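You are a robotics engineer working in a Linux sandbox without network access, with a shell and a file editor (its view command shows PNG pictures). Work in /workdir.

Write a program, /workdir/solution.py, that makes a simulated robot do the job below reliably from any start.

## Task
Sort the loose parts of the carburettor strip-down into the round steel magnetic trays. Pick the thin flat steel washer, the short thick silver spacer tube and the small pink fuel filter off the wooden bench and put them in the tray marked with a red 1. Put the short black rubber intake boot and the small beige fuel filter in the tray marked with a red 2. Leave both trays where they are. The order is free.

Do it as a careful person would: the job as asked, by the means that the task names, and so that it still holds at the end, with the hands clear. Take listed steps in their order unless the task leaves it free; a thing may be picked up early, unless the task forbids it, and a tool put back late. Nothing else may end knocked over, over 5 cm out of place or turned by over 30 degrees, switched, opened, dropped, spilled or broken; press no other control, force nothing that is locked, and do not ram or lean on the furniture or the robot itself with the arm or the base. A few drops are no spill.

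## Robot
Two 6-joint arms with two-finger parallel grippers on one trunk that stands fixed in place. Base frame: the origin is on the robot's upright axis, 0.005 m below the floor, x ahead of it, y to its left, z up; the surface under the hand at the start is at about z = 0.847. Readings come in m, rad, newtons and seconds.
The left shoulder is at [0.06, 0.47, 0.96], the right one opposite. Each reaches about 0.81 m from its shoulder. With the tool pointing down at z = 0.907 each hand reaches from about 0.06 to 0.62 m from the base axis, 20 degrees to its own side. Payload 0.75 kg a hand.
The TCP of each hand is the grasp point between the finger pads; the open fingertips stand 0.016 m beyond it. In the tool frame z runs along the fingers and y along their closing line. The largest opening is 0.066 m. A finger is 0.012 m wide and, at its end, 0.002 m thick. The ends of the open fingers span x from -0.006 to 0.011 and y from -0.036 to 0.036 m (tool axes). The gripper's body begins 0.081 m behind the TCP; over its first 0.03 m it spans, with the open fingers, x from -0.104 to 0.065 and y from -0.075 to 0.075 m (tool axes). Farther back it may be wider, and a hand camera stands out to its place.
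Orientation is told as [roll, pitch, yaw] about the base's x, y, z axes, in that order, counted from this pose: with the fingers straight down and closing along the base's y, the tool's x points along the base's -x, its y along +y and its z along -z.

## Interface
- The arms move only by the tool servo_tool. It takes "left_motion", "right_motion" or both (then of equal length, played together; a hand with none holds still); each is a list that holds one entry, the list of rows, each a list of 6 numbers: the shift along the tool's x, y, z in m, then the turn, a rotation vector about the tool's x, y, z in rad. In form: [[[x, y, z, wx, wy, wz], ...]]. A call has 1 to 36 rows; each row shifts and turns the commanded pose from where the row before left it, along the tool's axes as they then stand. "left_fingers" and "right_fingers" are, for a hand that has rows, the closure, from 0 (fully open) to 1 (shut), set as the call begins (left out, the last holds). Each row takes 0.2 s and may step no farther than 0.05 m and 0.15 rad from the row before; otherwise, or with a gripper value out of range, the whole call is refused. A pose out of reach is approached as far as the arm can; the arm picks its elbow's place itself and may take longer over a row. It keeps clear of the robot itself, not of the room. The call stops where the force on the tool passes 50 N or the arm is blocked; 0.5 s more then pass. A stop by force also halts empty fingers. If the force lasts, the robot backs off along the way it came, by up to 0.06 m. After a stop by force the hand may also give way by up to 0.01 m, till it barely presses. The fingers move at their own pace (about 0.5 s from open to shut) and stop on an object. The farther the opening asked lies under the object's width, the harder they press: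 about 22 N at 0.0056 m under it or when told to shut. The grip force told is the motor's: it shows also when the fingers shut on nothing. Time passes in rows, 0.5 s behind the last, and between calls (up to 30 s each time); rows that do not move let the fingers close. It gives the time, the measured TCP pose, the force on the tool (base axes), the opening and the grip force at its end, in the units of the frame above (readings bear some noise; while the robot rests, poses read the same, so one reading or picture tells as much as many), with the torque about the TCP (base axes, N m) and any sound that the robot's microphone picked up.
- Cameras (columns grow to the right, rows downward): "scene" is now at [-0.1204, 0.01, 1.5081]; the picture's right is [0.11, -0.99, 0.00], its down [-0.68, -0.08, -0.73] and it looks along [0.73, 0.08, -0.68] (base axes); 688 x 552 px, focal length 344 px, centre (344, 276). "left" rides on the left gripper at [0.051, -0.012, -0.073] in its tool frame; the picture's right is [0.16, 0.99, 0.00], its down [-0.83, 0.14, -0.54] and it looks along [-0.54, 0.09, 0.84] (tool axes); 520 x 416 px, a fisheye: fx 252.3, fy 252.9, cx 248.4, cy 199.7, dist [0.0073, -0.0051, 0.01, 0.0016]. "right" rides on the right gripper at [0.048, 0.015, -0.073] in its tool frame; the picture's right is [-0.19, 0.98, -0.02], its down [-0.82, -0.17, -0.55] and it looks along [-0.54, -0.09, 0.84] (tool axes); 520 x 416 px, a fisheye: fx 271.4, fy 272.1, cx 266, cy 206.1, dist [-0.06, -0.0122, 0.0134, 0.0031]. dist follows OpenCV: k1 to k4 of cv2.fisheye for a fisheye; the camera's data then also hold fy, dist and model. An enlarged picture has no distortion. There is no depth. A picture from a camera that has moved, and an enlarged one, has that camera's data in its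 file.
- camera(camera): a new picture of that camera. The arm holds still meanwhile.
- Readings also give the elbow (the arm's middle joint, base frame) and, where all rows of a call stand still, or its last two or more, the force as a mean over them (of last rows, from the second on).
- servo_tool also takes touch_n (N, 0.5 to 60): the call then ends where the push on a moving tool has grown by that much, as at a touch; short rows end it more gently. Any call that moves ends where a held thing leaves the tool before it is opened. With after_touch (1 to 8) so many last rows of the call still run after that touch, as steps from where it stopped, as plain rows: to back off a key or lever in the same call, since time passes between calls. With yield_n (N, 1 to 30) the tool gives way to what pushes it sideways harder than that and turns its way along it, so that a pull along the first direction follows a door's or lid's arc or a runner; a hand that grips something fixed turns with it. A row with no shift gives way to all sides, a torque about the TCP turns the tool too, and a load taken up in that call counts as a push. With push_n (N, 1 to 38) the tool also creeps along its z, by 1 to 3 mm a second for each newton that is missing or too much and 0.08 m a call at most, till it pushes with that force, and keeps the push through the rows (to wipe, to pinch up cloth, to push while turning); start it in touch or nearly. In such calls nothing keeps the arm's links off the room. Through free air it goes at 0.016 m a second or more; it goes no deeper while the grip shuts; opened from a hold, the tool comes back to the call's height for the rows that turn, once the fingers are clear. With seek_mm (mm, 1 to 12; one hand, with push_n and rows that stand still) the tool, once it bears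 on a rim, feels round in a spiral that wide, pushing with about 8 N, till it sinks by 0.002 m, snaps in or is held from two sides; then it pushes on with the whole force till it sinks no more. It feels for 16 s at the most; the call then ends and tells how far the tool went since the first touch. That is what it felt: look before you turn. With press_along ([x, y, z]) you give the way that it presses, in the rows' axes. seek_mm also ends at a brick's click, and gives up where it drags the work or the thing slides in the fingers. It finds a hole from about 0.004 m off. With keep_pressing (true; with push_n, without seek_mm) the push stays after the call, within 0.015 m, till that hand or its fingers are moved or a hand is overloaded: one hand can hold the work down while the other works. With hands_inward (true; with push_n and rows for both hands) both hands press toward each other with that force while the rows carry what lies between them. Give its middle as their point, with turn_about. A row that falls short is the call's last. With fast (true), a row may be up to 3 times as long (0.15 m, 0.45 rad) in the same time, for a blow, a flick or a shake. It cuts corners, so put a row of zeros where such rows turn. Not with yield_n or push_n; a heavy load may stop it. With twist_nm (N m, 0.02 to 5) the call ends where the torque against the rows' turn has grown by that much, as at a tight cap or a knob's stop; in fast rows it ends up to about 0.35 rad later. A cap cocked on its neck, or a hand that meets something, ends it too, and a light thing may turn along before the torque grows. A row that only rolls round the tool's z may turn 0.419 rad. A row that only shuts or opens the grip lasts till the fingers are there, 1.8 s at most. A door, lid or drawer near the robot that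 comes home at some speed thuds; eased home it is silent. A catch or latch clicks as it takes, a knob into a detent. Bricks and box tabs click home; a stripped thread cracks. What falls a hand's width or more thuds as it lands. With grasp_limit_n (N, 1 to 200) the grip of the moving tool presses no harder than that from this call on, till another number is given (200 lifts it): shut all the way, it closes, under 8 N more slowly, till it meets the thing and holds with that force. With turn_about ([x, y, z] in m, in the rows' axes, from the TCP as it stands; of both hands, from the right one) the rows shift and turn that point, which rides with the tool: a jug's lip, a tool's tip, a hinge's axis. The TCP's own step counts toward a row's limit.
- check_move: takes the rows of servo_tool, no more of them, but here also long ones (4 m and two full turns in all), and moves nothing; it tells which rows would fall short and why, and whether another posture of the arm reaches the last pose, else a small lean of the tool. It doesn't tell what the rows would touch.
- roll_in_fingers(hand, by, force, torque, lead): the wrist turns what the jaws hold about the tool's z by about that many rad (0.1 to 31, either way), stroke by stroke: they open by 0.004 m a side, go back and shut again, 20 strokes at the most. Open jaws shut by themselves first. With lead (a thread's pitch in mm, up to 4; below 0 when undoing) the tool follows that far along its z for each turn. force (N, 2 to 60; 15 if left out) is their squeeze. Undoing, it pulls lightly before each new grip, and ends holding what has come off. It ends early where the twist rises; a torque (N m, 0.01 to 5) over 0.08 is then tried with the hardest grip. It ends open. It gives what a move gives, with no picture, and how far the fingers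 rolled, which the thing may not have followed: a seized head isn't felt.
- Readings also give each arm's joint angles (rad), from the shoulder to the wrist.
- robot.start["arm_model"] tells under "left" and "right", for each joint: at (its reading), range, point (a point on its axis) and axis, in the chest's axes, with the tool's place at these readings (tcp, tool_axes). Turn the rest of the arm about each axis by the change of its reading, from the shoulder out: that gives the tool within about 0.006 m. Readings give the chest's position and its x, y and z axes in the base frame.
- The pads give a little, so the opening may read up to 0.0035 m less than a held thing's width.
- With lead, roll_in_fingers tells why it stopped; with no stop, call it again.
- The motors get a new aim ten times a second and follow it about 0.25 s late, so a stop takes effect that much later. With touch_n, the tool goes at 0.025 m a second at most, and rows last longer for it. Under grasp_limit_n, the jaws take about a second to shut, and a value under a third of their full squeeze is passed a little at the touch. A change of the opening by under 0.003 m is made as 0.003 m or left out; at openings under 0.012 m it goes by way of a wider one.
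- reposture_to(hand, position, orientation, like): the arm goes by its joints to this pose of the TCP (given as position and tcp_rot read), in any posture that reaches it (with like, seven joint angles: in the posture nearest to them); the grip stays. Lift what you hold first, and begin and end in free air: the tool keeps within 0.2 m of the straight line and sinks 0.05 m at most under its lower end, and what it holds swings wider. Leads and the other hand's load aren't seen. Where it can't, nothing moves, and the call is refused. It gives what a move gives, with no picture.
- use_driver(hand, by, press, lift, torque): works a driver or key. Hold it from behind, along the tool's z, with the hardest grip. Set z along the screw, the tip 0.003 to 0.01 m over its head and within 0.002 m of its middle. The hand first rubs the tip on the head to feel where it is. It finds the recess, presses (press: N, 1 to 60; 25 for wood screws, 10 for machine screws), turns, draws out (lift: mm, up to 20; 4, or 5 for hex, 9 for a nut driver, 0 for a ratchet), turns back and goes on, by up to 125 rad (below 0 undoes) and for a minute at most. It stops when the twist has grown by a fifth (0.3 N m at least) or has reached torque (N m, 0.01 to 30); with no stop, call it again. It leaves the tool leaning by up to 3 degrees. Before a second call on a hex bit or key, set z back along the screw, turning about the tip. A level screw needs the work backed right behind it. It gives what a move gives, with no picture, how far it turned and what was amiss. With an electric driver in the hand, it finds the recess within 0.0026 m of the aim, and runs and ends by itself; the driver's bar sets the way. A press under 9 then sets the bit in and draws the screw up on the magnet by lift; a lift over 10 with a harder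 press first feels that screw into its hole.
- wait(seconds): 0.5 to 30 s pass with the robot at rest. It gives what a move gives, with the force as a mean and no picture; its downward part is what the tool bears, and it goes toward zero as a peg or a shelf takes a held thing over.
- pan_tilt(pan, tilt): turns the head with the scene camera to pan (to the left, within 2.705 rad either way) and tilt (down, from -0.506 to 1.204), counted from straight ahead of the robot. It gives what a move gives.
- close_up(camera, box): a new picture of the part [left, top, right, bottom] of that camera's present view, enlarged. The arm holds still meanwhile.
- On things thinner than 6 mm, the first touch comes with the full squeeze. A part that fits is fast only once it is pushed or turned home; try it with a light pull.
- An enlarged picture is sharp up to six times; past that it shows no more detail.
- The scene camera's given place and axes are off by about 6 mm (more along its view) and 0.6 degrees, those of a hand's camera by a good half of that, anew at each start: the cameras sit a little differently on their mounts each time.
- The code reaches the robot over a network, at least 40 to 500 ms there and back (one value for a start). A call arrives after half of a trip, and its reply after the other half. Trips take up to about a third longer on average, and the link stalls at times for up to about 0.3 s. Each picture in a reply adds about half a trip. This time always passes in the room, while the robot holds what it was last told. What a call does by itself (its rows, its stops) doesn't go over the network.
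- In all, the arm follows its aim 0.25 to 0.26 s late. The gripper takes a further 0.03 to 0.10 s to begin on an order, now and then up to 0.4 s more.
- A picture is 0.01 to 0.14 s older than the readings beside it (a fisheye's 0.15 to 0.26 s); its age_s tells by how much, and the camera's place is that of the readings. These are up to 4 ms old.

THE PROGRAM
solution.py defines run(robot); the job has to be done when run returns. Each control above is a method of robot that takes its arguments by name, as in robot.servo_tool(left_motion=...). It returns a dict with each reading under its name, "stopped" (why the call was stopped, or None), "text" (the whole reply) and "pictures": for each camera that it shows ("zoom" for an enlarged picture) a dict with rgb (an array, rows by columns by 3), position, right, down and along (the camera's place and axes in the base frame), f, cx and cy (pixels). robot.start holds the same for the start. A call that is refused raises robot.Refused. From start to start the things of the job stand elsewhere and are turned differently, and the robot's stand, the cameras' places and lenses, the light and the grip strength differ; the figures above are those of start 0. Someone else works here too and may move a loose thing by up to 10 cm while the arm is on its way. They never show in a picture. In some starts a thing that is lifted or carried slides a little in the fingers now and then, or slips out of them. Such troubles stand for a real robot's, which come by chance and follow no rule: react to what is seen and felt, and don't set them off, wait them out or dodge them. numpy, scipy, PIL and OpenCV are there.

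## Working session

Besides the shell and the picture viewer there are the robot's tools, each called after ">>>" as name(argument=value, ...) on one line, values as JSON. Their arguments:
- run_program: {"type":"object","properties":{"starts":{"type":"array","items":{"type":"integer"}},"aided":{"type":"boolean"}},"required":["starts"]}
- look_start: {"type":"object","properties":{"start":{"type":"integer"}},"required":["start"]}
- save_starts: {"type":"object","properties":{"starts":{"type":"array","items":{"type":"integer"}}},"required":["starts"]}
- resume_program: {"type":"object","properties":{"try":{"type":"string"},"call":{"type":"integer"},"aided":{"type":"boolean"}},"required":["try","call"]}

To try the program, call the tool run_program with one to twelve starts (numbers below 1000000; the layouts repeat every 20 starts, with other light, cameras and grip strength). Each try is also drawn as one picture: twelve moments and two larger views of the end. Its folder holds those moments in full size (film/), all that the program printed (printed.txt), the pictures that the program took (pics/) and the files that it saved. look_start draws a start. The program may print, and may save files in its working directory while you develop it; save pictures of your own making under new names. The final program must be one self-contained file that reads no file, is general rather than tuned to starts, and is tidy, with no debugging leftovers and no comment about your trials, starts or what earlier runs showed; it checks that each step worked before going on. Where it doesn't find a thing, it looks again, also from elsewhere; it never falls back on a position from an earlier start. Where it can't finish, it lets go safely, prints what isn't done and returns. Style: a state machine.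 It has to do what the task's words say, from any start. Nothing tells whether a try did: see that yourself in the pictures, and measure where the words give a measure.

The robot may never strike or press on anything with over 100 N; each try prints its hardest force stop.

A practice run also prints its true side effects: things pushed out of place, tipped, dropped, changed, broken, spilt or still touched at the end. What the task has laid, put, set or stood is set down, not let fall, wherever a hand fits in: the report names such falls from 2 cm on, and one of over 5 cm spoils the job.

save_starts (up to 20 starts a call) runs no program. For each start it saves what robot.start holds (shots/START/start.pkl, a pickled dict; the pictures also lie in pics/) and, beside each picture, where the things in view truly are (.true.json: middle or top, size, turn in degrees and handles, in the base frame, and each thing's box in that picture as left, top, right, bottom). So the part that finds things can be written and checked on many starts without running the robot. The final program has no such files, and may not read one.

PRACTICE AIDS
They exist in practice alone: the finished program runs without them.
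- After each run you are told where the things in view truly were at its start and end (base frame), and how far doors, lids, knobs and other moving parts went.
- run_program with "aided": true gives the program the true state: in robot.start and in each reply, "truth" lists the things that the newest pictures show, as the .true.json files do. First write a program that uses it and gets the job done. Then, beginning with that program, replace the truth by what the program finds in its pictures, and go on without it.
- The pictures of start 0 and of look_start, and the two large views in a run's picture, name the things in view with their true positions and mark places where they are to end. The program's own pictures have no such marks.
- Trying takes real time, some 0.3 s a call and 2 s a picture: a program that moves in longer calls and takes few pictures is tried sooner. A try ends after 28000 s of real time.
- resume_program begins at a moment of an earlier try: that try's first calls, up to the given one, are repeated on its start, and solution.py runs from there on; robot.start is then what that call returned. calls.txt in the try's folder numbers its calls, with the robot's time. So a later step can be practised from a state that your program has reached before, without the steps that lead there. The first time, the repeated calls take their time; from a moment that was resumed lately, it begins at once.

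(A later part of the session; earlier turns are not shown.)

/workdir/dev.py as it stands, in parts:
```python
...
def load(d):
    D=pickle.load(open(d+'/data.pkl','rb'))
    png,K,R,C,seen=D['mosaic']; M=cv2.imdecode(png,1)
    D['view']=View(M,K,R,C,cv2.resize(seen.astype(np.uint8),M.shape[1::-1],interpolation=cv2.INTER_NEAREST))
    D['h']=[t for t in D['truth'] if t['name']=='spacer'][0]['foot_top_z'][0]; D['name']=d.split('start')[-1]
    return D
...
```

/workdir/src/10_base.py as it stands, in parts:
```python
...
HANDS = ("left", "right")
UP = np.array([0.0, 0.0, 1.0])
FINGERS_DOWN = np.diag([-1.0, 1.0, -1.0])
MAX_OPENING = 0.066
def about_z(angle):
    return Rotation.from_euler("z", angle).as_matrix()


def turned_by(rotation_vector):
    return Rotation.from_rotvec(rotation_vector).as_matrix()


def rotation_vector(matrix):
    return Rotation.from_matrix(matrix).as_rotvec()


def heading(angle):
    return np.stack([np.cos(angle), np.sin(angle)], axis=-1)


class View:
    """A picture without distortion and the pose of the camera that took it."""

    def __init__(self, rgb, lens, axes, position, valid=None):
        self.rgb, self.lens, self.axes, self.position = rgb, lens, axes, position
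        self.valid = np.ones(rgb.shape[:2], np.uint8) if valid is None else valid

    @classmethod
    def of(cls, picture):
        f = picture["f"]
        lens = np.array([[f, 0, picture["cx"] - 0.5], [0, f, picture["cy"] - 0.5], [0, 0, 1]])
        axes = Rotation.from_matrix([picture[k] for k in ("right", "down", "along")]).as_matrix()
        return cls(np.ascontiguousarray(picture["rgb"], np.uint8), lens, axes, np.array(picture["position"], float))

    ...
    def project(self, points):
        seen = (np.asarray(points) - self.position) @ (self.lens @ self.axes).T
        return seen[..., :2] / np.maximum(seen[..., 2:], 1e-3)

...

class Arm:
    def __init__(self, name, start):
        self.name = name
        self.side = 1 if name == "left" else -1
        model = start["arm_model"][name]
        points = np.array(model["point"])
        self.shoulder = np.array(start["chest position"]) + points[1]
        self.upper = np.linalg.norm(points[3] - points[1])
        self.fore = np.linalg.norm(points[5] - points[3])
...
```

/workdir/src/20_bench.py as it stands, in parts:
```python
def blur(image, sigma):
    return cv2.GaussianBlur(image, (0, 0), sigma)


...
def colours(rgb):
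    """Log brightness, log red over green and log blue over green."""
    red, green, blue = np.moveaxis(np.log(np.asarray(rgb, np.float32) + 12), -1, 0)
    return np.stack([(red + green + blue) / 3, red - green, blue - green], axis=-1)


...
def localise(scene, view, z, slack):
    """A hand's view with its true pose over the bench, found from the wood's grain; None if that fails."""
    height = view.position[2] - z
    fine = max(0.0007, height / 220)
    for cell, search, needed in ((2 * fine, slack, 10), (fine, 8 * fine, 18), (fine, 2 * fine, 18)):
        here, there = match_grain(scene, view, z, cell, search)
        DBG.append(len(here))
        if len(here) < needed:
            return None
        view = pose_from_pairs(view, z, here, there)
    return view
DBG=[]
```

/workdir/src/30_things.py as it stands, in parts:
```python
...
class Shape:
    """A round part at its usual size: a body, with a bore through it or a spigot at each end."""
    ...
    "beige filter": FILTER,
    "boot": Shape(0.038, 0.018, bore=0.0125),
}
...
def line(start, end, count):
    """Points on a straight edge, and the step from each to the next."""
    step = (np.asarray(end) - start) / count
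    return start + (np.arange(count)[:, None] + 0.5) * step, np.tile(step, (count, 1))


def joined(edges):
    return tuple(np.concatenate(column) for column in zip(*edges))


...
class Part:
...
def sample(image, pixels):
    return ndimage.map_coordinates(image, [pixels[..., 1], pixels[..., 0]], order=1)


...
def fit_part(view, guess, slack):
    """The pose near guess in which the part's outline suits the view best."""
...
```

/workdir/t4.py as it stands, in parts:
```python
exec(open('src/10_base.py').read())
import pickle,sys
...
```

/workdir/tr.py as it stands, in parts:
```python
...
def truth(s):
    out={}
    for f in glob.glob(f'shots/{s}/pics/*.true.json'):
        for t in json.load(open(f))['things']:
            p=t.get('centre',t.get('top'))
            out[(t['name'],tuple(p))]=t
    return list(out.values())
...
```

```bash
cd /workdir && cat exp2.py && cat dev.py && cat t10.py && cat t8.py && cat t11.py && cat tr.py
```

```text
def hidden_by(arm, pose, eye, rays):
    position, axes = pose
    elbow, wrist = arm.skeleton(position, axes)
    balls = [(arm.shoulder - 0.1 * UP, 0.11), (position - 0.11 * axes[:, 2], 0.135), (position - 0.02 * axes[:, 2], 0.08)]
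    balls += [(arm.shoulder + (elbow - arm.shoulder) * t, 0.06 + 0.04 * t) for t in np.linspace(0, 1, 8)]
    balls += [(elbow + (wrist - elbow) * t, 0.065) for t in np.linspace(0, 1, 8)]
    rays = rays / np.linalg.norm(rays, axis=-1, keepdims=True)
    out = np.zeros(rays.shape[:-1], bool)
    for c, r in balls:
        d = c - eye
        out |= rays @ d > np.sqrt(d @ d - r * r)
    return out

def run(robot):
    import pickle
    S=robot.start
    arms={h:Arm(h,S) for h in HANDS}
    D={'hand':[],'truth':[]}
    def go(a,poses,**k):
        rows=a.rows(a.path(poses))
        for i in range(0,len(rows),36):
            r=robot.servo_tool(**{a.name+'_motion':[rows[i:i+36]]},**k)
            if r['stopped']: print('STOP',r['stopped'])
        a.note(r); return r
    def shot(a,box,tag,t=None):
        c=S['pictures'][a.name]
        b=[max(0,int(c['cx']+box[0]*c['f'])),max(0,int(c['cy']+box[1]*c['f'])),min(520,int(c['cx']+box[2]*c['f'])),min(416,int(c['cy']+box[3]*c['f']))]
        r=robot.close_up(camera=a.name,box=b)
        D['hand'].append(dict(tag=tag,thing=t,hand=a.name,pic=r['pictures']['zoom'],position=a.position,axes=a.axes,width=a.width,aim=a.aim,truth=r['truth']))
        D['truth']+=[t for t in r['truth'] if t not in D['truth']]
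    sc=View.of(S['pictures']['scene']); H,W=sc.rgb.shape[:2]
    pan=S['head pan, tilt'][0]
    px=np.stack(np.meshgrid(np.arange(W),np.arange(H)),-1); rays=sc.rays(px)
    weight=np.zeros((H,W))
    for z in (.83,.99):
        g=sc.at_height(px,z)[...,:2]
        d=np.min([np.linalg.norm(g-a.shoulder[:2],axis=-1) for a in arms.values()],0)
        rel=g-sc.position[:2]; ahead=rel@heading(pan); side=rel@heading(pan+np.pi/2)
        weight+=(d<.8)*(d>.2)*(ahead>.33)*(ahead<1.15)*(abs(side)<.62)*np.exp(-.5*(side/.35)**2)*ahead**2
    weight/=weight.sum()
    top=max(1.17,*[a.position[2] for a in arms.values()])
    zoom=min(6,int(round(1500/sc.lens[0,0]))); tw,th=W//zoom,H//zoom
    K=sc.lens.copy(); K[:2]*=zoom; K[:2,2]+=(zoom-1)/2
    M=np.zeros((H*zoom,W*zoom,3),np.uint8); seen=np.zeros((H,W),bool)
    free0=~np.any([hidden_by(a,(a.position,a.axes),sc.position,rays) for a in arms.values()],0)
    n=0
    for rnd in range(3):
        want=weight*~seen
        best={}
        for a in arms.values():
            opts=[a.from_polar([az,0.28,top,0,0,0]) for az in a.side*np.arange(0,1.7,.4)]
            v=a.shoulder-sc.position; az0=np.arctan2(v[1],v[0])
            if abs(az0-pan)<.75: opts+=[a.from_polar([az0+s*1.45,0.45,top,0,0,0]) for s in(-a.side,a.side)]
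            cost=[(want[::4,::4]*hidden_by(a,o,sc.position,rays[::4,::4])).sum()*16+.002*k for k,o in enumerate(opts)]
            best[a.name]=opts[int(np.argmin(cost))]
        free=~np.any([hidden_by(a,best[a.name],sc.position,rays) for a in arms.values()],0)
        if (want*free).sum()<.03: break
        for a in arms.values(): go(a,[(np.append(a.aim[0][:2],top),a.aim[1]),best[a.name]])
        need=want*free
        while need.sum()>.01:
            rows=np.cumsum(need.sum(1)); y=min(int(np.searchsorted(rows,.004)),H-th)
            cols=np.cumsum(need[y:y+th].sum(0)); x=min(int(np.searchsorted(cols,min(.002,cols[-1]/4))),W-tw)
            box=np.s_[y:y+th,x:x+tw]
            if need[box].sum()>.008:
                t=View.of((r:=robot.close_up(camera='scene',box=[x,y,x+tw,y+th]))['pictures']['zoom']); n+=1
                D['truth']+=[u for u in r['truth'] if u not in D['truth']]
                A=K@np.linalg.inv(t.lens); A[:2,2]-=[x*zoom,y*zoom]
                tile=cv2.warpAffine(t.rgb,A[:2],(tw*zoom,th*zoom),flags=cv2.INTER_CUBIC,borderMode=cv2.BORDER_REPLICATE)
                small=cv2.resize(tile,(tw,th),interpolation=cv2.INTER_AREA).mean(2); both=free[box]&free0[box]
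                gain=np.median(sc.rgb[box].mean(2)[both]/(small[both]+.1)) if both.sum()>200 else 1
                m=cv2.resize((free[box]&~seen[box]).astype(np.uint8),None,fx=zoom,fy=zoom,interpolation=cv2.INTER_NEAREST)>0
                M[y*zoom:(y+th)*zoom,x*zoom:(x+tw)*zoom][m]=np.clip(tile*gain,0,255)[m]
                seen[box]|=free[box]
            need[:y]=0; need[y:y+th,:x+tw]=0
    print(n,'tiles',rnd,'postures')
    D['mosaic']=(cv2.imencode('.png',M)[1],K,sc.axes,sc.position,seen); T=list(D['truth'])
    D['park']={h:a.from_polar([a.side*.8,0.28,top,0,0,0]) for h,a in arms.items()}
    tr=[t for t in T if t['name']=='magnetic tray 1'][0]['top']
    near=lambda p:min(arms.values(),key=lambda a:np.linalg.norm(a.shoulder[:2]-p[:2]))
    def over(a,p,z,tw=0):
        v=np.array(p[:2])-a.shoulder[:2]; az=np.arctan2(v[1],v[0]); r=np.linalg.norm(v)
        for t in np.arange(0,.85,.05):
            rr=np.sqrt(.598**2-(z+.2*np.cos(t)-.96)**2)
            if r-.2*np.sin(t)<rr: break
        return a.from_polar([az,min(rr,r-.2*np.sin(t)),z,0,-t,tw])
    a=near(np.array(tr)); v=np.array(tr[:2])-a.shoulder[:2]
    go(a,[a.from_polar([np.arctan2(v[1],v[0]),.43,top,0,0,0])]); shot(a,(-.85,-.68,.85,.28),'high')
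    parts=[t for t in T if t['name'] in('steel washer','spacer','fuel filter','intake boot')]
    parts.sort(key=lambda t:near(np.array(t['centre'])) is not a)
    last=a; cal=set()
    for t in parts:
        p=np.array(t['centre']); a=near(p); h=t['foot_top_z'][0]
        if a is not last: go(last,[D['park'][last.name]])
        last=a
        go(a,[over(a,p,h+.13),over(a,p,h+.085)],**{a.name+'_fingers':0}); shot(a,(-.85,-.68,.85,.28),t['name'],t)
        if a.name not in cal:
            cal.add(a.name); shot(a,(-.48,-.4,.48,.3),'tips')
            go(a,[a.aim,a.aim,a.aim],**{a.name+'_fingers':.55}); shot(a,(-.48,-.4,.48,.3),'tips')
        go(a,[over(a,p,h+.13)])
    D['start']={k:v for k,v in S.items() if k!='pictures'}
    pickle.dump(D,open('data.pkl','wb'))
import pickle,glob,sys,time
for f in sorted(glob.glob("/workdir/src/*.py")): exec(compile(open(f).read(),f,"exec"))
from mont import mont
def load(d):
    D=pickle.load(open(d+'/data.pkl','rb'))
    png,K,R,C,seen=D['mosaic']; M=cv2.imdecode(png,1)
    D['view']=View(M,K,R,C,cv2.resize(seen.astype(np.uint8),M.shape[1::-1],interpolation=cv2.INTER_NEAREST))
    D['h']=[t for t in D['truth'] if t['name']=='spacer'][0]['foot_top_z'][0]; D['name']=d.split('start')[-1]
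    return D
DIRS=sorted(glob.glob('/workdir/runs/005_start*'),key=lambda d:int(d.split('start')[-1]))
def true_parts(D):
    v=D['view']; out={}
    fl=sorted({tuple(t['centre']):t for t in D['truth'] if t['name']=='fuel filter'}.values(),key=lambda t:v.project(t['centre'])[0])
    if len(fl)==2: out['pink filter'],out['beige filter']=fl
    for a,b in(('washer','steel washer'),('spacer','spacer'),('boot','intake boot')):
        for t in D['truth']:
            if t['name']==b: out[a]=t
    return out
def draw(v,p,half=.04,txt=None):
    e=Edges(v,p.centre,half,half/100); im=e.view.rgb[:,:,::-1].copy()
    for q in e.trace(p)[0]: cv2.circle(im,tuple((q*8).round().astype(int)),6,(0,255,0),-1,shift=3)
    cv2.putText(im,txt or f'{p.score:.2f} s{p.size:.2f}',(2,14),0,.5,(255,0,0),2); return im
from dev import *
cams=[]
for d in DIRS:
    D=load(d); S=pickle.load(open(f"shots/{D['name']}/start.pkl",'rb'))
    for h in HANDS:
        Hs=[H for H in D['hand'] if H['tag']=='tips' and H['hand']==h]
        if not Hs: continue
        a=Arm(h,S); c=View.of(S['pictures'][h])
        vs=[]
        for H in Hs:
            w=View.of(H['pic']); v=View(w.rgb,w.lens,c.axes@a.axes,a.axes.T@(c.position-a.position))
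            vs.append((v,H['width'],blur(colours(w.rgb)[...,0],1.0)))
        cams.append((D['name'],h,vs))
def edges(m,w):
    out=[]
    for s,mm in((-1,m),(1,m)):
        xa,xb,y0,kx,ky,t0,kx2,ky2=mm
        y=w/2+y0
        A=np.array([xa,s*y,.016]);B=np.array([xb,s*y,.016]);O=A+[0,s*t0,0]
        for p,q,n in((O+np.array([kx2,s*ky2,-1])*.018,O,10),(A,B,8),(B,B+np.array([-kx,s*ky,-1])*.025,10)):
            for t in np.linspace(.15,.85,n): out.append((p+(q-p)*t,s*(q-p)))
    return np.array([o[0] for o in out]),np.array([o[1] for o in out])
def proj(v,c,P): return v.project((P-v.position-c[:3])@turned_by(c[3:])+v.position)
def normals(v,c,P,T):
    a=proj(v,c,P); t=proj(v,c,P+.01*T)-a; t/=np.linalg.norm(t,axis=1,keepdims=True); return a,np.c_[-t[:,1],t[:,0]]
m=np.array([.005,-.005,0,.33,.05,.0015,.33,.38]); C=np.zeros((len(cams),6))
samp=lambda im,p:ndimage.map_coordinates(im,[p[...,1],p[...,0]],order=1,mode='nearest')
for k,(n,h,vs) in enumerate(cams):
    v,w,im=vs[0]; P,T=edges(m,w); _,N=normals(v,C[k],P,T)
    G=np.stack(np.meshgrid(*[np.arange(-.012,.0121,.001)]*3),-1).reshape(-1,1,3); px=v.project(P-G)
    sc=np.clip(samp(im,px+4*N)-samp(im,px-4*N),-.4,.4).mean(1); C[k,:3]=G[np.argmax(sc),0]
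for it in range(4):
    obs=[]
    for k,(n,h,vs) in enumerate(cams):
        for v,w,im in vs:
            P,T=edges(m,w); a,N=normals(v,C[k],P,T); r=np.arange(-8,8.01,.1) if it<2 else np.arange(-3,3.01,.1)
            q=a[:,None]+r[:,None]*N[:,None]; e=np.exp(im); g=samp(e,q+N[:,None])-samp(e,q-N[:,None])
            obs.append((k,v,w,a+N*r[g.argmax(1)][:,None],N))
    def res(x):
        mm=x[:8]; c=x[8:].reshape(-1,6); E={w:edges(mm,w)[0] for w in set(o[2] for o in obs)}
        return np.concatenate([((proj(v,c[k],E[w])-o)*N).sum(1) for k,v,w,o,N in obs]+[(c/[.004,.004,.004,.006,.006,.006]).ravel()])
    r=least_squares(res,np.r_[m,C.ravel()],loss='soft_l1',x_scale='jac',max_nfev=8); m=r.x[:8]; C=r.x[8:].reshape(-1,6)
    print(m.round(5),np.median(abs(r.fun)),np.percentile(abs(r.fun),95))
print(np.median(r.fun[:len(obs)*56].reshape(-1,56),0).round(1))
for (n,h,_),c in zip(cams,C): print(n,h,(c[:3]*1000).round(1),np.degrees(c[3:]).round(2))
print(C.mean(0)*1000,C.std(0)*1000)
from dev import *
for d in DIRS:
    D=load(d); v=D['view']; print('==',D['name'],D['h'])
    for H in D['hand']:
        if H['tag']=='tips': continue
        w=View.of(H['pic']); t0=time.time(); DBG.clear(); z=D['h']
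        if H['tag']=='high':
            zs=np.arange(.79,1.03,.03); n=[len(match_grain(v,w,z,0.003,.075)[0]) for z in zs]; z=zs[np.argmax(n)]; print(n)
        u=localise(v,w,z,.075 if H['tag']=='high' else .05)
        if u is None: print('  FAIL',H['tag'],DBG); continue
        dR=u.axes.T@w.axes; P=u.position+dR@(H['position']-w.position)
        k=(H['position'][2]-v.position[2])/(P[2]-v.position[2])
        print(f"  {H['hand'][0]} {H['tag'][:6]}",DBG,np.degrees(H['axes'].T@rotation_vector(dR)).round(1),((P-H['position'])*1000).round(),'dz',round(1000*(v.position[2]-k*(v.position[2]-z)-D['h']),1),f'{time.time()-t0:.1f}s')
from dev import *
ims=[]
for d in DIRS:
    D=load(d); v=D['view']; T=true_parts(D); o=D['name']+f' {D["h"]/.9:.2f}'
    for n in SHAPES:
        t=T[n]; t0=time.time()
        p=fit_part(v,Part(n,np.array(t['centre'][:2]),D['h'],n in('washer','boot')),.03)
        dy=(np.degrees(p.yaw)-t['yaw']+90)%180-90 if not p.upright else 0
        o+=f' | {dy:.0f} {body_colour(v,p).round(2)}'; ims.append(draw(v,p))
    t=[t for t in D['truth'] if t['name']=='magnetic tray 2'][0]
    p=fit_tray(v,Tray(np.array(t['top'][:2]),D['h']),.03,np.arange(.85,1.16,.03)); ims.append(draw(v,p,.09)); o+=f' {p.depth:.4f}'
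    print(o)
mont(ims,12,'v/a.png',(150,150))
import json,glob,pickle
import numpy as np
def truth(s):
    out={}
    for f in glob.glob(f'shots/{s}/pics/*.true.json'):
        for t in json.load(open(f))['things']:
            p=t.get('centre',t.get('top'))
            out[(t['name'],tuple(p))]=t
    return list(out.values())
if __name__=='__main__':
  for s in range(20):
    d=pickle.load(open(f'shots/{s}/start.pkl','rb'))
    print('==',s,d['left_position'],d['right_position'],d['head pan, tilt'],d['pictures']['scene']['position'],d['pictures']['scene']['f'],d['chest position'])
    for t in sorted(truth(s),key=lambda t:t['name']):
        print('   ',t['name'],t.get('centre',t.get('top')),t.get('size'),t.get('yaw'),t.get('tilt'),t.get('foot_top_z'))
```

View /workdir/start0/pics/000_scene.png

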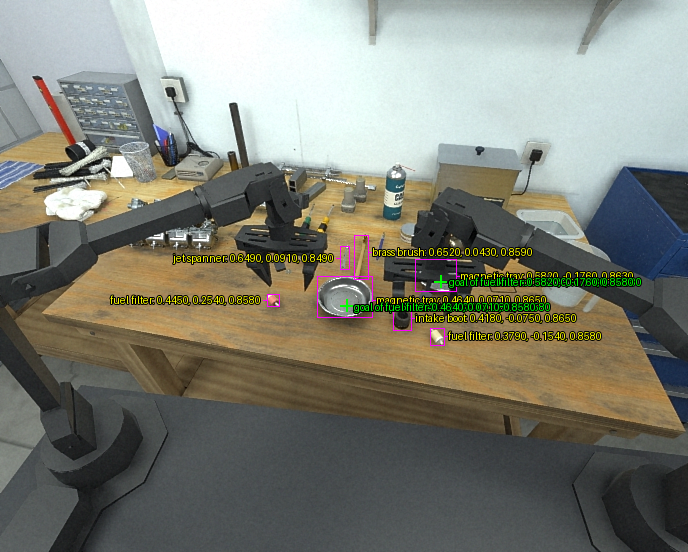

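```bash
cd /workdir && cat mont.py && ls runs && ls runs/005_start1 runs/005_start1/pics | head -50 && python3 -c "
from tr import *
for t in truth(0): print(t)
"
```

```text
import sys,cv2,numpy as np
def mont(ims,cols,out,size=None):
    h=max(i.shape[0] for i in ims); w=max(i.shape[1] for i in ims)
    if size: w,h=size
    rows=(len(ims)+cols-1)//cols
    M=np.zeros((rows*h,cols*w,3),np.uint8)
    for k,i in enumerate(ims):
        if i.ndim==2: i=cv2.cvtColor(i,cv2.COLOR_GRAY2BGR)
        s=min(w/i.shape[1],h/i.shape[0])
        if size: i=cv2.resize(i,None,fx=s,fy=s,interpolation=cv2.INTER_AREA if s<1 else cv2.INTER_CUBIC)[:h,:w]
        M[k//cols*h:k//cols*h+i.shape[0],k%cols*w:k%cols*w+i.shape[1]]=i
    cv2.imwrite(out,M)
if __name__=='__main__':
    mont([cv2.imread(f) for f in sys.argv[3:]],int(sys.argv[2]),sys.argv[1])
002_start0
003_start0
004_start13
004_start2
005_start1
005_start11
005_start12
005_start13
005_start16
005_start17
005_start2
005_start4
005_start5
005_start6
005_start7
005_start9
runs/005_start1:
calls.txt
data.pkl
film
film.png
pics
printed.txt
solution.py

runs/005_start1/pics:
000_left.json
000_left.png
000_right.json
000_right.png
000_scene.json
000_scene.png
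004_zoom.json
004_zoom.png
005_zoom.json
005_zoom.png
007_zoom.json
007_zoom.png
008_zoom.json
008_zoom.png
009_zoom.json
009_zoom.png
010_zoom.json
010_zoom.png
011_zoom.json
011_zoom.png
012_zoom.json
012_zoom.png
013_zoom.json
013_zoom.png
014_zoom.json
014_zoom.png
015_zoom.json
015_zoom.png
019_zoom.json
019_zoom.png
020_zoom.json
020_zoom.png
021_zoom.json
021_zoom.png
022_zoom.json
022_zoom.png
023_zoom.json
023_zoom.png
027_zoom.json
027_zoom.png
{'name': 'steel washer', 'centre': [0.568, 0.244, 0.848], 'size': [0.017, 0.017, 0.001], 'yaw': -68.0, 'tilt': 0, 'foot_top_z': [0.847, 0.849], 'box': [281, 259, 291, 266]}
{'name': 'magnetic tray 1', 'top': [0.464, 0.071, 0.858], 'size': [0.075, 0.075], 'yaw': -95.0}
{'name': 'intake boot', 'centre': [0.418, -0.075, 0.865], 'size': [0.043, 0.036, 0.036], 'yaw': -40.0, 'tilt': 0, 'foot_top_z': [0.847, 0.883], 'box': [66, 153, 99, 181]}
{'name': 'magnetic tray 2', 'top': [0.582, -0.176, 0.858], 'size': [0.075, 0.075], 'yaw': 85.0}
{'name': 'spacer', 'centre': [0.616, 0.205, 0.859], 'size': [0.032, 0.022, 0.022], 'yaw': -134.0, 'tilt': 0, 'foot_top_z': [0.847, 0.87], 'box': [250, 273, 270, 292]}
{'name': 'fuel filter', 'centre': [0.445, 0.254, 0.858], 'size': [0.047, 0.021, 0.021], 'yaw': 48.0, 'tilt': 0, 'foot_top_z': [0.847, 0.868], 'box': [299, 194, 321, 218]}
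{'name': 'fuel filter', 'centre': [0.379, -0.154, 0.858], 'size': [0.047, 0.021, 0.021], 'yaw': -150.0, 'tilt': 0, 'foot_top_z': [0.847, 0.868], 'box': [30, 129, 54, 160]}
{'name': 'magnetic tray', 'centre': [0.464, 0.071, 0.865], 'size': [0.14, 0.136, 0.035], 'yaw': -95.0, 'tilt': 0, 'foot_top_z': [0.847, 0.882], 'box': [149, 168, 226, 253]}
{'name': 'magnetic tray', 'centre': [0.582, -0.176, 0.863], 'size': [0.14, 0.136, 0.031], 'yaw': 85.0, 'tilt': 0, 'foot_top_z': [0.847, 0.878], 'box': [45, 250, 87, 276]}
{'name': 'jet spanner', 'centre': [0.649, 0.091, 0.849], 'size': [0.108, 0.014, 0.004], 'yaw': -1.0, 'tilt': 0, 'foot_top_z': [0.847, 0.851], 'box': [192, 265, 203, 301]}
{'name': 'brass brush', 'centre': [0.652, 0.043, 0.859], 'size': [0.191, 0.014, 0.023], 'yaw': -4.0, 'tilt': 0, 'foot_top_z': [0.847, 0.871], 'box': [166, 249, 179, 317]}
```

```bash
cd /workdir && python3 - <<'E'
import pickle,numpy as np
S=pickle.load(open('shots/0/start.pkl','rb'))
print(S['arm_model']['left'])
print({k:v for k,v in S['pictures']['left'].items() if k!='rgb'})
print(S.keys())
E
cat runs/003_start0/calls.txt | cut -c1-200 | head -30; cat runs/003_start0/printed.txt | cut -c1-400 | head -50
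```

```text
{'at': [0.8772, 0.13893, 0.0, 1.36939, 0.0007, 1.64672, 0.87685], 'range': [[-3.05433, 3.05433], [-1.81514, 1.22173], [0.0, 0.0], [0.03491, 3.10669], [-3.05433, 3.05433], [-1.8326, 2.19911], [-3.05433, 3.05433]], 'point': [[0.06, 0.47, -0.048], [0.06, 0.47, 0.0], [0.06, 0.47, 0.0], [0.1242, 0.3927, 0.2889], [0.2519, 0.2392, 0.3014], [0.3157, 0.1625, 0.3076], [0.3147, 0.1635, 0.2029]], 'axis': [[0.0, 0.0, -1.0], [0.7689, 0.6393, 0.0], [0.0, 0.0, 0.0], [0.7689, 0.6393, 0.0], [-0.6381, 0.7674, -0.0625], [0.769, 0.6393, -0.0006], [0.009, -0.0098, 0.9999]], 'slides': [False, False, False, False, False, False, False], 'tcp': [0.3139, 0.1644, 0.1079], 'tool_axes': [[-1.0, -0.0005, 0.0082], [-0.0004, 1.0, 0.0098], [-0.0082, 0.0098, -0.9999]]}
{'position': array([0.2655, 0.1525, 1.1412]), 'right': array([-0.1608,  0.987 ,  0.0087]), 'down': array([0.8321, 0.1308, 0.539 ]), 'along': array([ 0.5307,  0.0939, -0.8422]), 'f': 252.3, 'cx': 248.4, 'cy': 199.7, 'fy': 252.9, 'dist': array([ 0.0073, -0.0051,  0.01  ,  0.0016]), 'model': 'fisheye', 'age_s': 0.166}
dict_keys(['stopped', 'text', 't', 'left_position', 'left_tcp_rot', 'left_force', 'left_wrist_torque', 'left_grip_width', 'left_grip_force', 'left_joint angles', 'left_elbow', 'right_position', 'right_tcp_rot', 'right_force', 'right_wrist_torque', 'right_grip_width', 'right_grip_force', 'right_joint angles', 'right_elbow', 'chest position', 'chest axes', 'head pan, tilt', 'pictures', 'arm_model'])
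1 6.6 s servo_tool
2 10.3 s servo_tool
3 11.4 s wait
4 11.5 s close_up
5 13.9 s servo_tool
6 14.9 s wait
7 15.0 s close_up
8 18.4 s servo_tool
9 19.5 s wait
10 19.6 s close_up
11 23.0 s servo_tool
12 23.9 s reposture_to
13 24.0 s check_move
14 24.7 s servo_tool
15 24.8 s check_move
16 25.5 s servo_tool
17 25.6 s check_move
18 26.4 s servo_tool
19 26.4 s check_move
20 27.2 s servo_tool
21 27.3 s check_move
22 28.0 s servo_tool
23 28.1 s check_move
24 29.1 s servo_tool
0.3058760206358125 0.30002329909525355 0.19971714998967915
every row is in reach
0.58 [0.5768 0.0347 1.    ] [-0.0005  0.0025 -0.0108] [-0.001  0.021 -0.004] [0.698, 0.752, 0.0, 0.798, 0.0, 0.915, 0.002] [-22.4, 19.0, -6.5] None
every row is in reach
0.595 [0.5889 0.0245 1.    ] [-0.0008  0.0027 -0.0112] [-0.003  0.023 -0.003] [0.698, 0.859, 0.0, 0.602, 0.0, 1.005, 0.0] [-23.1, 19.9, -7.5] None
every row is in reach
0.6 [0.593  0.0211 1.    ] [ 0.0001  0.0017 -0.0117] [-0.001  0.023 -0.002] [0.698, 0.918, 0.0, 0.487, 0.0, 1.059, 0.0] [-22.3, 20.8, -6.9] None
every row is in reach
0.603 [0.5954 0.0191 1.    ] [-0.0005  0.0018 -0.0112] [-0.001  0.023 -0.002] [0.698, 0.958, 0.0, 0.408, 0.0, 1.098, 0.0] [-21.6, 18.9, -4.5] None
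every row is in reach
0.605 [0.597  0.0177 1.    ] [ 0.0001  0.0014 -0.0109] [-0.002  0.021 -0.002] [0.698, 1.004, 0.0, 0.318, -0.002, 1.141, 0.0] [-15.0, 13.8, -3.0] None
left hand would fall short: row 1 (row 1: the arm is stretched; short by 0.004 m and 0.0 rad; no clear posture reaches the last pose from here; it does with the tool turned by [-0.017, -0.471, 0.244] rad about the base axes)
0.61 [0.601  0.0143 1.    ] [-0.0024  0.0038 -0.0087] [-0.003  0.014 -0.002] [0.698, 1.035, 0.0, 0.255, -0.002, 1.168, 0.0] [-7.2, 8.0, 0.3] None
```

```bash
cd /workdir && python3 - <<'E'
s=open('src/10_base.py').read()
s=s[:s.index('class Arm:')].rstrip()+'\n'
s=s.replace('''class View:''','''def bearing(vector):
    return np.arctan2(vector[1], vector[0])


def wrapped(angle, period=2 * np.pi):
    return (angle + period / 2) % period - period / 2


def distance(a, b):
    """The distance in plan between points."""
    return np.linalg.norm(np.asarray(a)[..., :2] - np.asarray(b)[..., :2], axis=-1)


@dataclass(frozen=True, eq=False)
class Pose:
    """Where a hand's TCP is; the columns of axes are the tool's axes."""

    position: np.ndarray
    axes: np.ndarray

    def moved(self, by):
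        return Pose(self.position + by, self.axes)

    def at_height(self, z):
        return Pose(np.append(self.position[:2], z), self.axes)

    def place(self, points):
        return self.position + np.asarray(points) @ self.axes.T


class View:''')
open('src/10_base.py','w').write(s)
s=open('src/20_bench.py').read()
s=s.replace('        DBG.append(len(here))\n','').replace('DBG=[]\n','')
open('src/20_bench.py','w').write(s)
s=open('src/30_things.py').read()
s=s.replace('Shape(0.038, 0.018, bore=0.0125)','Shape(0.0375, 0.0193, bore=0.0135)')
open('src/30_things.py','w').write(s)
E
cat > src/40_arm.py <<'E'


FINGERTIP = np.array([0.0025, 0.0, 0.016])
WRIST_SPAN = 0.601
WRIST_BEND = 2.15
WIDE_BOX = (-0.85, -0.68, 0.85, 0.28)
FINGER_BOX = (-0.48, -0.4, 0.48, 0.3)


def finger_edges(opening):
    """The outline of both fingertips as the hand's camera sees it, in the tool frame."""
    edges = []
    for side in (-1, 1):
        near, far = (FINGERTIP + [x, side * opening / 2, 0] for x in (0.005, -0.005))
        outer = near + [0, side * 0.0019, 0]
        for start, end in ((outer + [0.0037, side * 0.0077, -0.018], outer), (near, far),
                           (far, far + [-0.0087, side * 0.0024, -0.025])):
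            points, steps = line(start, end, 14)
            edges.append((points[2:-2], side * steps[2:-2]))
    return joined(edges)


def fit_mount(view, opening):
    """A hand's view, given in the tool frame, with the pose in which the fingers' outline suits it."""
    points, steps = finger_edges(opening)
    light = blur(colours(view.rgb)[..., 0], 1.0)
    along = view.project(points + steps) - view.project(points)
    outward = along[:, ::-1] * [-1, 1] / np.linalg.norm(along, axis=1, keepdims=True)
    shifts = np.stack(np.meshgrid(*[np.linspace(-0.012, 0.012, 25)] * 3), axis=-1).reshape(-1, 1, 3)
    pixels = view.project(points - shifts)
    contrast = np.clip(sample(light, pixels + 4 * outward) - sample(light, pixels - 4 * outward), -0.4, 0.4)
    doubt = np.repeat([0.004, 0.005], 3)
    change = np.append(shifts[contrast.mean(axis=1).argmax(), 0], np.zeros(3)) / doubt

    def changed(by):
        shift, turn = np.split(by * doubt, 2)
        return View(view.rgb, view.lens, view.axes @ turned_by(turn).T, view.position + shift)

    for reach in (8, 8, 3):
        across = changed(change).project(points) + np.linspace(-reach, reach, 81)[:, None, None] * outward
        rise = sample(np.exp(light), across + outward) - sample(np.exp(light), across - outward)
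        found = across[rise.argmax(axis=0), np.arange(len(points))]
        change = least_squares(lambda by: np.append(((changed(by).project(points) - found) * outward).sum(axis=1), by),
                               change, loss="soft_l1").x
    return changed(change)


class Arm:
    """One arm: its readings, the pose it was last told, and how far its hand truly lies from the readings."""

    def __init__(self, robot, name):
        self.robot, self.name = robot, name
        self.side = 1 if name == "left" else -1
        model = robot.start["arm_model"][name]
        joints = np.array(model["point"])
        self.shoulder = robot.start["chest position"] + joints[1]
        self.upper, self.fore, self.hand = np.linalg.norm(np.diff([*joints[1::2], model["tcp"]], axis=0), axis=1)
        self.note(robot.start)
        self.aim = self.read
        self.shift, self.turn = np.zeros(3), np.eye(3)
        self.camera = robot.start["pictures"][name]
        eye = View.of(self.camera)
        self.mount = (eye.axes @ self.read.axes, (eye.position - self.read.position) @ self.read.axes)
        self.calibrated = False

    def note(self, reply):
        axes = Rotation.from_euler("xyz", reply[f"{self.name}_tcp_rot"]).as_matrix() @ FINGERS_DOWN
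        self.read = Pose(np.array(reply[f"{self.name}_position"]), axes)
        self.opening = reply[f"{self.name}_grip_width"]
        self.reply = reply

    @property
    def pose(self):
        """Where the hand truly is, on the scene camera's map."""
        return Pose(self.read.position + self.shift, self.turn @ self.read.axes)

    def reading_for(self, pose):
        return Pose(pose.position - self.shift, self.turn.T @ pose.axes)

    def wrist(self, pose):
        return pose.position - self.hand * pose.axes[:, 2]

    def elbow(self, pose):
        along = self.wrist(pose) - self.shoulder
        span = np.linalg.norm(along)
        along /= span
        across = UP - along * along[2]
        ahead = min(self.upper, (span ** 2 + self.upper ** 2 - self.fore ** 2) / (2 * span))
        return self.shoulder + ahead * along + np.sqrt(self.upper ** 2 - ahead ** 2) * across / np.linalg.norm(across)

    def to_polar(self, pose):
        """The wrist's bearing and distance from the shoulder, the TCP's height, and the hand's lean and twist."""
        wrist = self.wrist(pose) - self.shoulder
        local = about_z(-bearing(wrist)) @ pose.axes @ FINGERS_DOWN
        lean = np.cross(UP, local[:, 2])
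        lean *= np.arccos(np.clip(local[2, 2], -1, 1)) / max(np.linalg.norm(lean), 1e-9)
        twist = bearing((turned_by(-lean) @ local)[:, 0])
        return np.array([bearing(wrist), np.hypot(*wrist[:2]), pose.position[2], *lean[:2], twist])

    def from_polar(self, azimuth, radius, z, lean_x=0.0, lean_y=0.0, twist=0.0):
        """The pose with these polar measures, drawn in as far as the arm's length asks."""
        axes = about_z(azimuth) @ turned_by([lean_x, lean_y, 0]) @ about_z(twist) @ FINGERS_DOWN
        rise = z - self.hand * axes[2, 2] - self.shoulder[2]
        radius = min(radius, np.sqrt(WRIST_SPAN ** 2 - rise ** 2))
        return Pose(np.append(self.shoulder[:2] + radius * heading(azimuth) + self.hand * axes[:2, 2], z), axes)

    def path(self, aims, step):
        """Poses a row apart that swing about the shoulder from the last aim through these."""
        path = [self.aim]
        for aim in aims:
            start, end = self.to_polar(path[-1]), self.to_polar(aim)
            coarse = [self.from_polar(*polar) for polar in np.linspace(start, end, 7)]
            strides = np.linalg.norm(rows_along(coarse).reshape(-1, 2, 3), axis=-1) / [step, 0.13]
            count = int(6 * strides.max()) + 1
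            path += [self.from_polar(*polar) for polar in np.linspace(start, end, count + 1)[1:]]
        return path

    def follow(self, aims, step=0.03, opening=None, **options):
        """Leads the aim through these poses. Returns why the arm stopped short of the last, or None."""
        if opening is not None:
            options[f"{self.name}_fingers"] = float(np.clip(1 - opening / MAX_OPENING, 0, 1))
        path = self.path(aims, step)
        for first in range(0, len(path) - 1, 36):
            part = path[first:first + 37]
            reply = self.robot.servo_tool(**{f"{self.name}_motion": [rows_along(part).tolist()]}, **options)
            self.note(reply)
            self.aim = part[-1]
            lag = np.linalg.norm(rows_along([self.read, self.aim]).reshape(2, 3), axis=1)
            if reply["stopped"] or (lag > [0.03, 0.12]).any():
                nearest = min(part, key=lambda pose: np.linalg.norm(rows_along([self.read, pose]) * np.repeat([5, 1], 3)))
                way = part[-1].position - part[0].position
                way /= np.linalg.norm(way) + 1e-9
                self.aim = nearest.moved(way * (way @ (self.read.position - nearest.position)))
                return reply["stopped"] or "the arm fell short"
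        return None

    def go(self, *poses, **options):
        """Takes the hand through these true poses, to within its sag."""
        return self.follow([self.reading_for(pose) for pose in poses], **options)

    def steer(self, pose, **options):
        """Changes the aim by what the hand lacks of a true pose nearby, which makes up for its sag."""
        goal = self.reading_for(pose)
        aim = Pose(self.aim.position + goal.position - self.read.position, goal.axes @ self.read.axes.T @ self.aim.axes)
        return self.follow([aim, aim], **options)

    def rest(self, rows=2, **options):
        return self.follow([self.aim] * rows, **options)

    def photograph(self, box):
        """An enlarged picture of this box (in rad) of the hand's camera, with its pose in the tool frame."""
        height, width = self.camera["rgb"].shape[:2]
        corners = np.reshape(box, (2, 2)) * self.camera["f"] + [self.camera["cx"], self.camera["cy"]]
        corners = np.clip(corners, 0, [width, height]).astype(int)
        view = View.of(self.robot.close_up(camera=self.name, box=corners.ravel().tolist())["pictures"]["zoom"])
        return View(view.rgb, view.lens, *self.mount)

    def calibrate(self):
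        """Finds how the camera truly sits on the hand, from where it sees the open fingers."""
        view = fit_mount(self.photograph(FINGER_BOX), self.opening)
        self.mount, self.calibrated = (view.axes, view.position), True

    def look(self):
        view, pose = self.photograph(WIDE_BOX), self.pose
        return View(view.rgb, view.lens, view.axes @ pose.axes.T, pose.place(view.position))

    def correct(self, view):
        """Takes this as the true pose of the hand's camera."""
        axes = view.axes.T @ self.mount[0]
        self.turn = axes @ self.read.axes.T
        self.shift = view.position - axes @ self.mount[1] - self.read.position


def rows_along(path):
    """The steps from each pose to the next, in the tool's axes."""
    return np.array([np.append((b.position - a.position) @ a.axes, rotation_vector(a.axes.T @ b.axes))
                     for a, b in zip(path, path[1:])])
E
cat > src/50_survey.py <<'E'


def hidden_by(arm, pose, eye, rays):
    """Which of these rays from eye meet the arm when its hand is at pose."""
    elbow, wrist = arm.elbow(pose), arm.wrist(pose)
    balls = [(arm.shoulder - 0.1 * UP, 0.11), (pose.place([0, 0, -0.11]), 0.135), (pose.place([0, 0, -0.02]), 0.08)]
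    balls += zip(np.linspace(arm.shoulder, elbow, 8), np.linspace(0.06, 0.1, 8))
    balls += zip(np.linspace(elbow, wrist, 8), [0.065] * 8)
    rays = rays / np.linalg.norm(rays, axis=-1, keepdims=True)
    return np.any([rays @ (centre - eye) > np.sqrt(max((centre - eye) @ (centre - eye) - radius ** 2, 0))
                   for centre, radius in balls], axis=0)


class Survey:
    """A sharp picture of the bench, pieced together from enlargements while the arms keep out of the way."""

    def __init__(self, robot, arms, picture):
        self.robot, self.arms = robot, arms
        self.overview = View.of(picture)
        height, width = self.overview.valid.shape
        self.pixels = np.dstack(np.meshgrid(np.arange(width), np.arange(height)))
        self.rays = self.overview.rays(self.pixels)
        self.zoom = min(6, round(1500 / picture["f"]))
        lens = self.overview.lens * [[self.zoom], [self.zoom], [1]]
        lens[:2, 2] += (self.zoom - 1) / 2
        self.seen = np.zeros((height, width), bool)
        self.view = View(self.enlarged(self.overview.rgb), lens, self.overview.axes, self.overview.position)

    def enlarged(self, image):
        return image.repeat(self.zoom, axis=0).repeat(self.zoom, axis=1)

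    def interest(self, heights, breadth):
        """How much each pixel matters: the bench within reach does, most of all straight ahead of the head."""
        facing = bearing(self.overview.axes[2])
        weight = 0
        for z in heights:
            ground = self.overview.at_height(self.pixels, z)
            reach = np.min([distance(ground, arm.shoulder) for arm in self.arms], axis=0)
            ahead, aside = np.moveaxis((ground - self.overview.position) @ about_z(facing)[:, :2], -1, 0)
            wanted = (0.2 < reach) & (reach < 0.82) & (ahead > 0.3) & (np.abs(aside) < 1.8 * breadth)
            weight = weight + wanted * ahead ** 2 * np.exp(-0.5 * (aside / breadth) ** 2)
        return weight / max(weight.sum(), 1e-9)

    def parking(self, arm, wanted, z):
        """The pose at height z in which an arm hides least of what is wanted."""
        poses = [arm.from_polar(azimuth, 0.28, z) for azimuth in arm.side * np.arange(0, 1.7, 0.4)]
        behind = bearing(arm.shoulder - self.overview.position)
        if abs(behind - bearing(self.overview.axes[2])) < 0.75:
            poses += [arm.from_polar(behind + way * 1.45, 0.45, z) for way in (-arm.side, arm.side)]
        hidden = [16 * wanted[::4, ::4][hidden_by(arm, pose, self.overview.position, self.rays[::4, ::4])].sum() for pose in poses]
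        return poses[np.argmin(hidden + 0.002 * np.arange(len(poses)))]

    def clear_of(self, poses):
        return ~np.any([hidden_by(arm, pose, self.overview.position, self.rays) for arm, pose in zip(self.arms, poses)], axis=0)

    def take(self, interest, z, enough):
        """Goes on, with the hands at height z, until another posture would show less than enough more."""
        for _ in range(3):
            wanted = interest * ~self.seen
            poses = [self.parking(arm, wanted, z) for arm in self.arms]
            if wanted[self.clear_of(poses)].sum() < enough:
                break
            for arm, pose in zip(self.arms, poses):
                arm.follow([arm.aim.at_height(z), pose])
            self.add_tiles(wanted, enough / 4)
        self.view.valid = self.enlarged(self.seen).astype(np.uint8)
        return self.view

    def add_tiles(self, wanted, least):
        clear = self.clear_of([arm.read for arm in self.arms])
        whole = self.robot.camera(camera="scene")["pictures"]["scene"]["rgb"]
        wanted = wanted * clear
        height, width = np.array(clear.shape) // self.zoom
        while wanted.sum() > least:
            top = min(np.searchsorted(wanted.sum(axis=1).cumsum(), least / 2), clear.shape[0] - height)
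            band = wanted[top:top + height].sum(axis=0).cumsum()
            left = min(np.searchsorted(band, min(least, band[-1]) / 4), clear.shape[1] - width)
            box = np.s_[top:top + height, left:left + width]
            if wanted[box].sum() > least:
                corners = [int(edge) for edge in (left, top, left + width, top + height)]
                tile = View.of(self.robot.close_up(camera="scene", box=corners)["pictures"]["zoom"])
                self.paste(tile, box, whole[box], clear[box] & ~self.seen[box])
            wanted[:top] = wanted[top:top + height, :left + width] = 0

    def paste(self, tile, box, reference, new):
        """Lays the new part of a tile into the picture, as bright as the same box of the whole view."""
        large = tuple(slice(self.zoom * span.start, self.zoom * span.stop) for span in box)
        warp = (self.view.lens @ np.linalg.inv(tile.lens))[:2] - [[0, 0, large[1].start], [0, 0, large[0].start]]
        mask = self.enlarged(new)
        rgb = cv2.warpAffine(tile.rgb, warp, mask.shape[::-1], flags=cv2.INTER_CUBIC, borderMode=cv2.BORDER_REPLICATE)
        small = cv2.resize(rgb, new.shape[::-1], interpolation=cv2.INTER_AREA)
        gain = np.median((reference + 1.0) / (small + 1.0), axis=(0, 1))
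        self.view.rgb[large][mask] = np.clip(rgb[mask] * gain, 0, 255)
        self.seen[box] |= new
E
cat > exp3.py <<'E'


def hand_pose(point, closing, pitch):
    axes = about_z(closing - np.pi / 2) @ turned_by([0, -pitch, 0]) @ FINGERS_DOWN
    return Pose(point - axes @ FINGERTIP, axes)

def run(robot):
    np.set_printoptions(precision=1,suppress=True,linewidth=200)
    arms=[Arm(robot,h) for h in HANDS]
    top=max(1.15,*[a.read.position[2] for a in arms])
    sv=Survey(robot,arms,robot.start['pictures']['scene'])
    scene=sv.take(sv.interest((.83,.99),.35),top,.03)
    cv2.imwrite('mosaic.jpg',scene.rgb[:,:,::-1])
    T=robot.camera(camera='scene')['truth']+robot.start['truth']
    t=[t for t in T if t['name']=='steel washer'][0]; z=t['foot_top_z'][0]
    w=fit_part(scene,Part('washer',np.array(t['centre'][:2]),z,True),.03)
    a=min(arms,key=lambda a:distance(a.shoulder,w.xy)); az=bearing(w.xy-a.shoulder[:2])
    pitch=max(0,np.arcsin((distance(a.shoulder,w.xy)-.54)/.2)) if distance(a.shoulder,w.xy)>.54 else 0
    print('r',distance(a.shoulder,w.xy).round(3),'pitch',round(pitch,2))
    G=lambda h:hand_pose(np.append(w.xy,z+h),az+np.pi/2,pitch)
    def see(tag,slack=.01):
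        nonlocal w
        p0=a.pose
        v=localise(scene,a.look(),z,.05 if tag=='hover' else .015)
        if v is None: print(tag,'nolocal'); return
        a.correct(v); n=fit_part(v,w,slack); d=n.xy-w.xy
        if n.score>.4: w=n
        e=rows_along([G(0),a.pose])[0]; j=rows_along([p0,a.pose])[0]; l=rows_along([a.aim,a.read])[0]
        print(tag,'err',e[:3]*1e3,np.degrees(e[3:]),'jump',j[:3]*1e3,np.degrees(j[3:]),'lag',l[:3]*1e3,np.degrees(l[3:]),'w',d*1e3,round(n.score,2))
    a.go(hand_pose(np.append(a.shoulder[:2]+.42*heading(az),top),az+np.pi/2,0),G(.12),G(.07),G(.07))
    a.calibrate()
    for press in (.003,.000,.006):
        see('hover',.03)
        a.steer(G(.02),opening=.03); see('low')
        a.steer(G(.008),step=.006)
        s=a.steer(G(-.012),step=.003,touch_n=5); print(s); see('touch')
        a.follow([a.aim.moved(-press*UP)]); 
        a.rest(4,opening=0); print('closed',a.opening,a.reply[a.name+'_force'])
        a.go(G(.035),step=.01); print('lifted',a.opening); a.photograph(FINGER_BOX)
        if a.opening>.008:
            a.steer(G(.008)); a.steer(G(-.012),step=.003,touch_n=5)
        a.rest(3,opening=.035); a.go(G(.09),G(.07),G(.07))
E
cat src/*.py exp3.py > solution.py
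```

```text
(no output)
```

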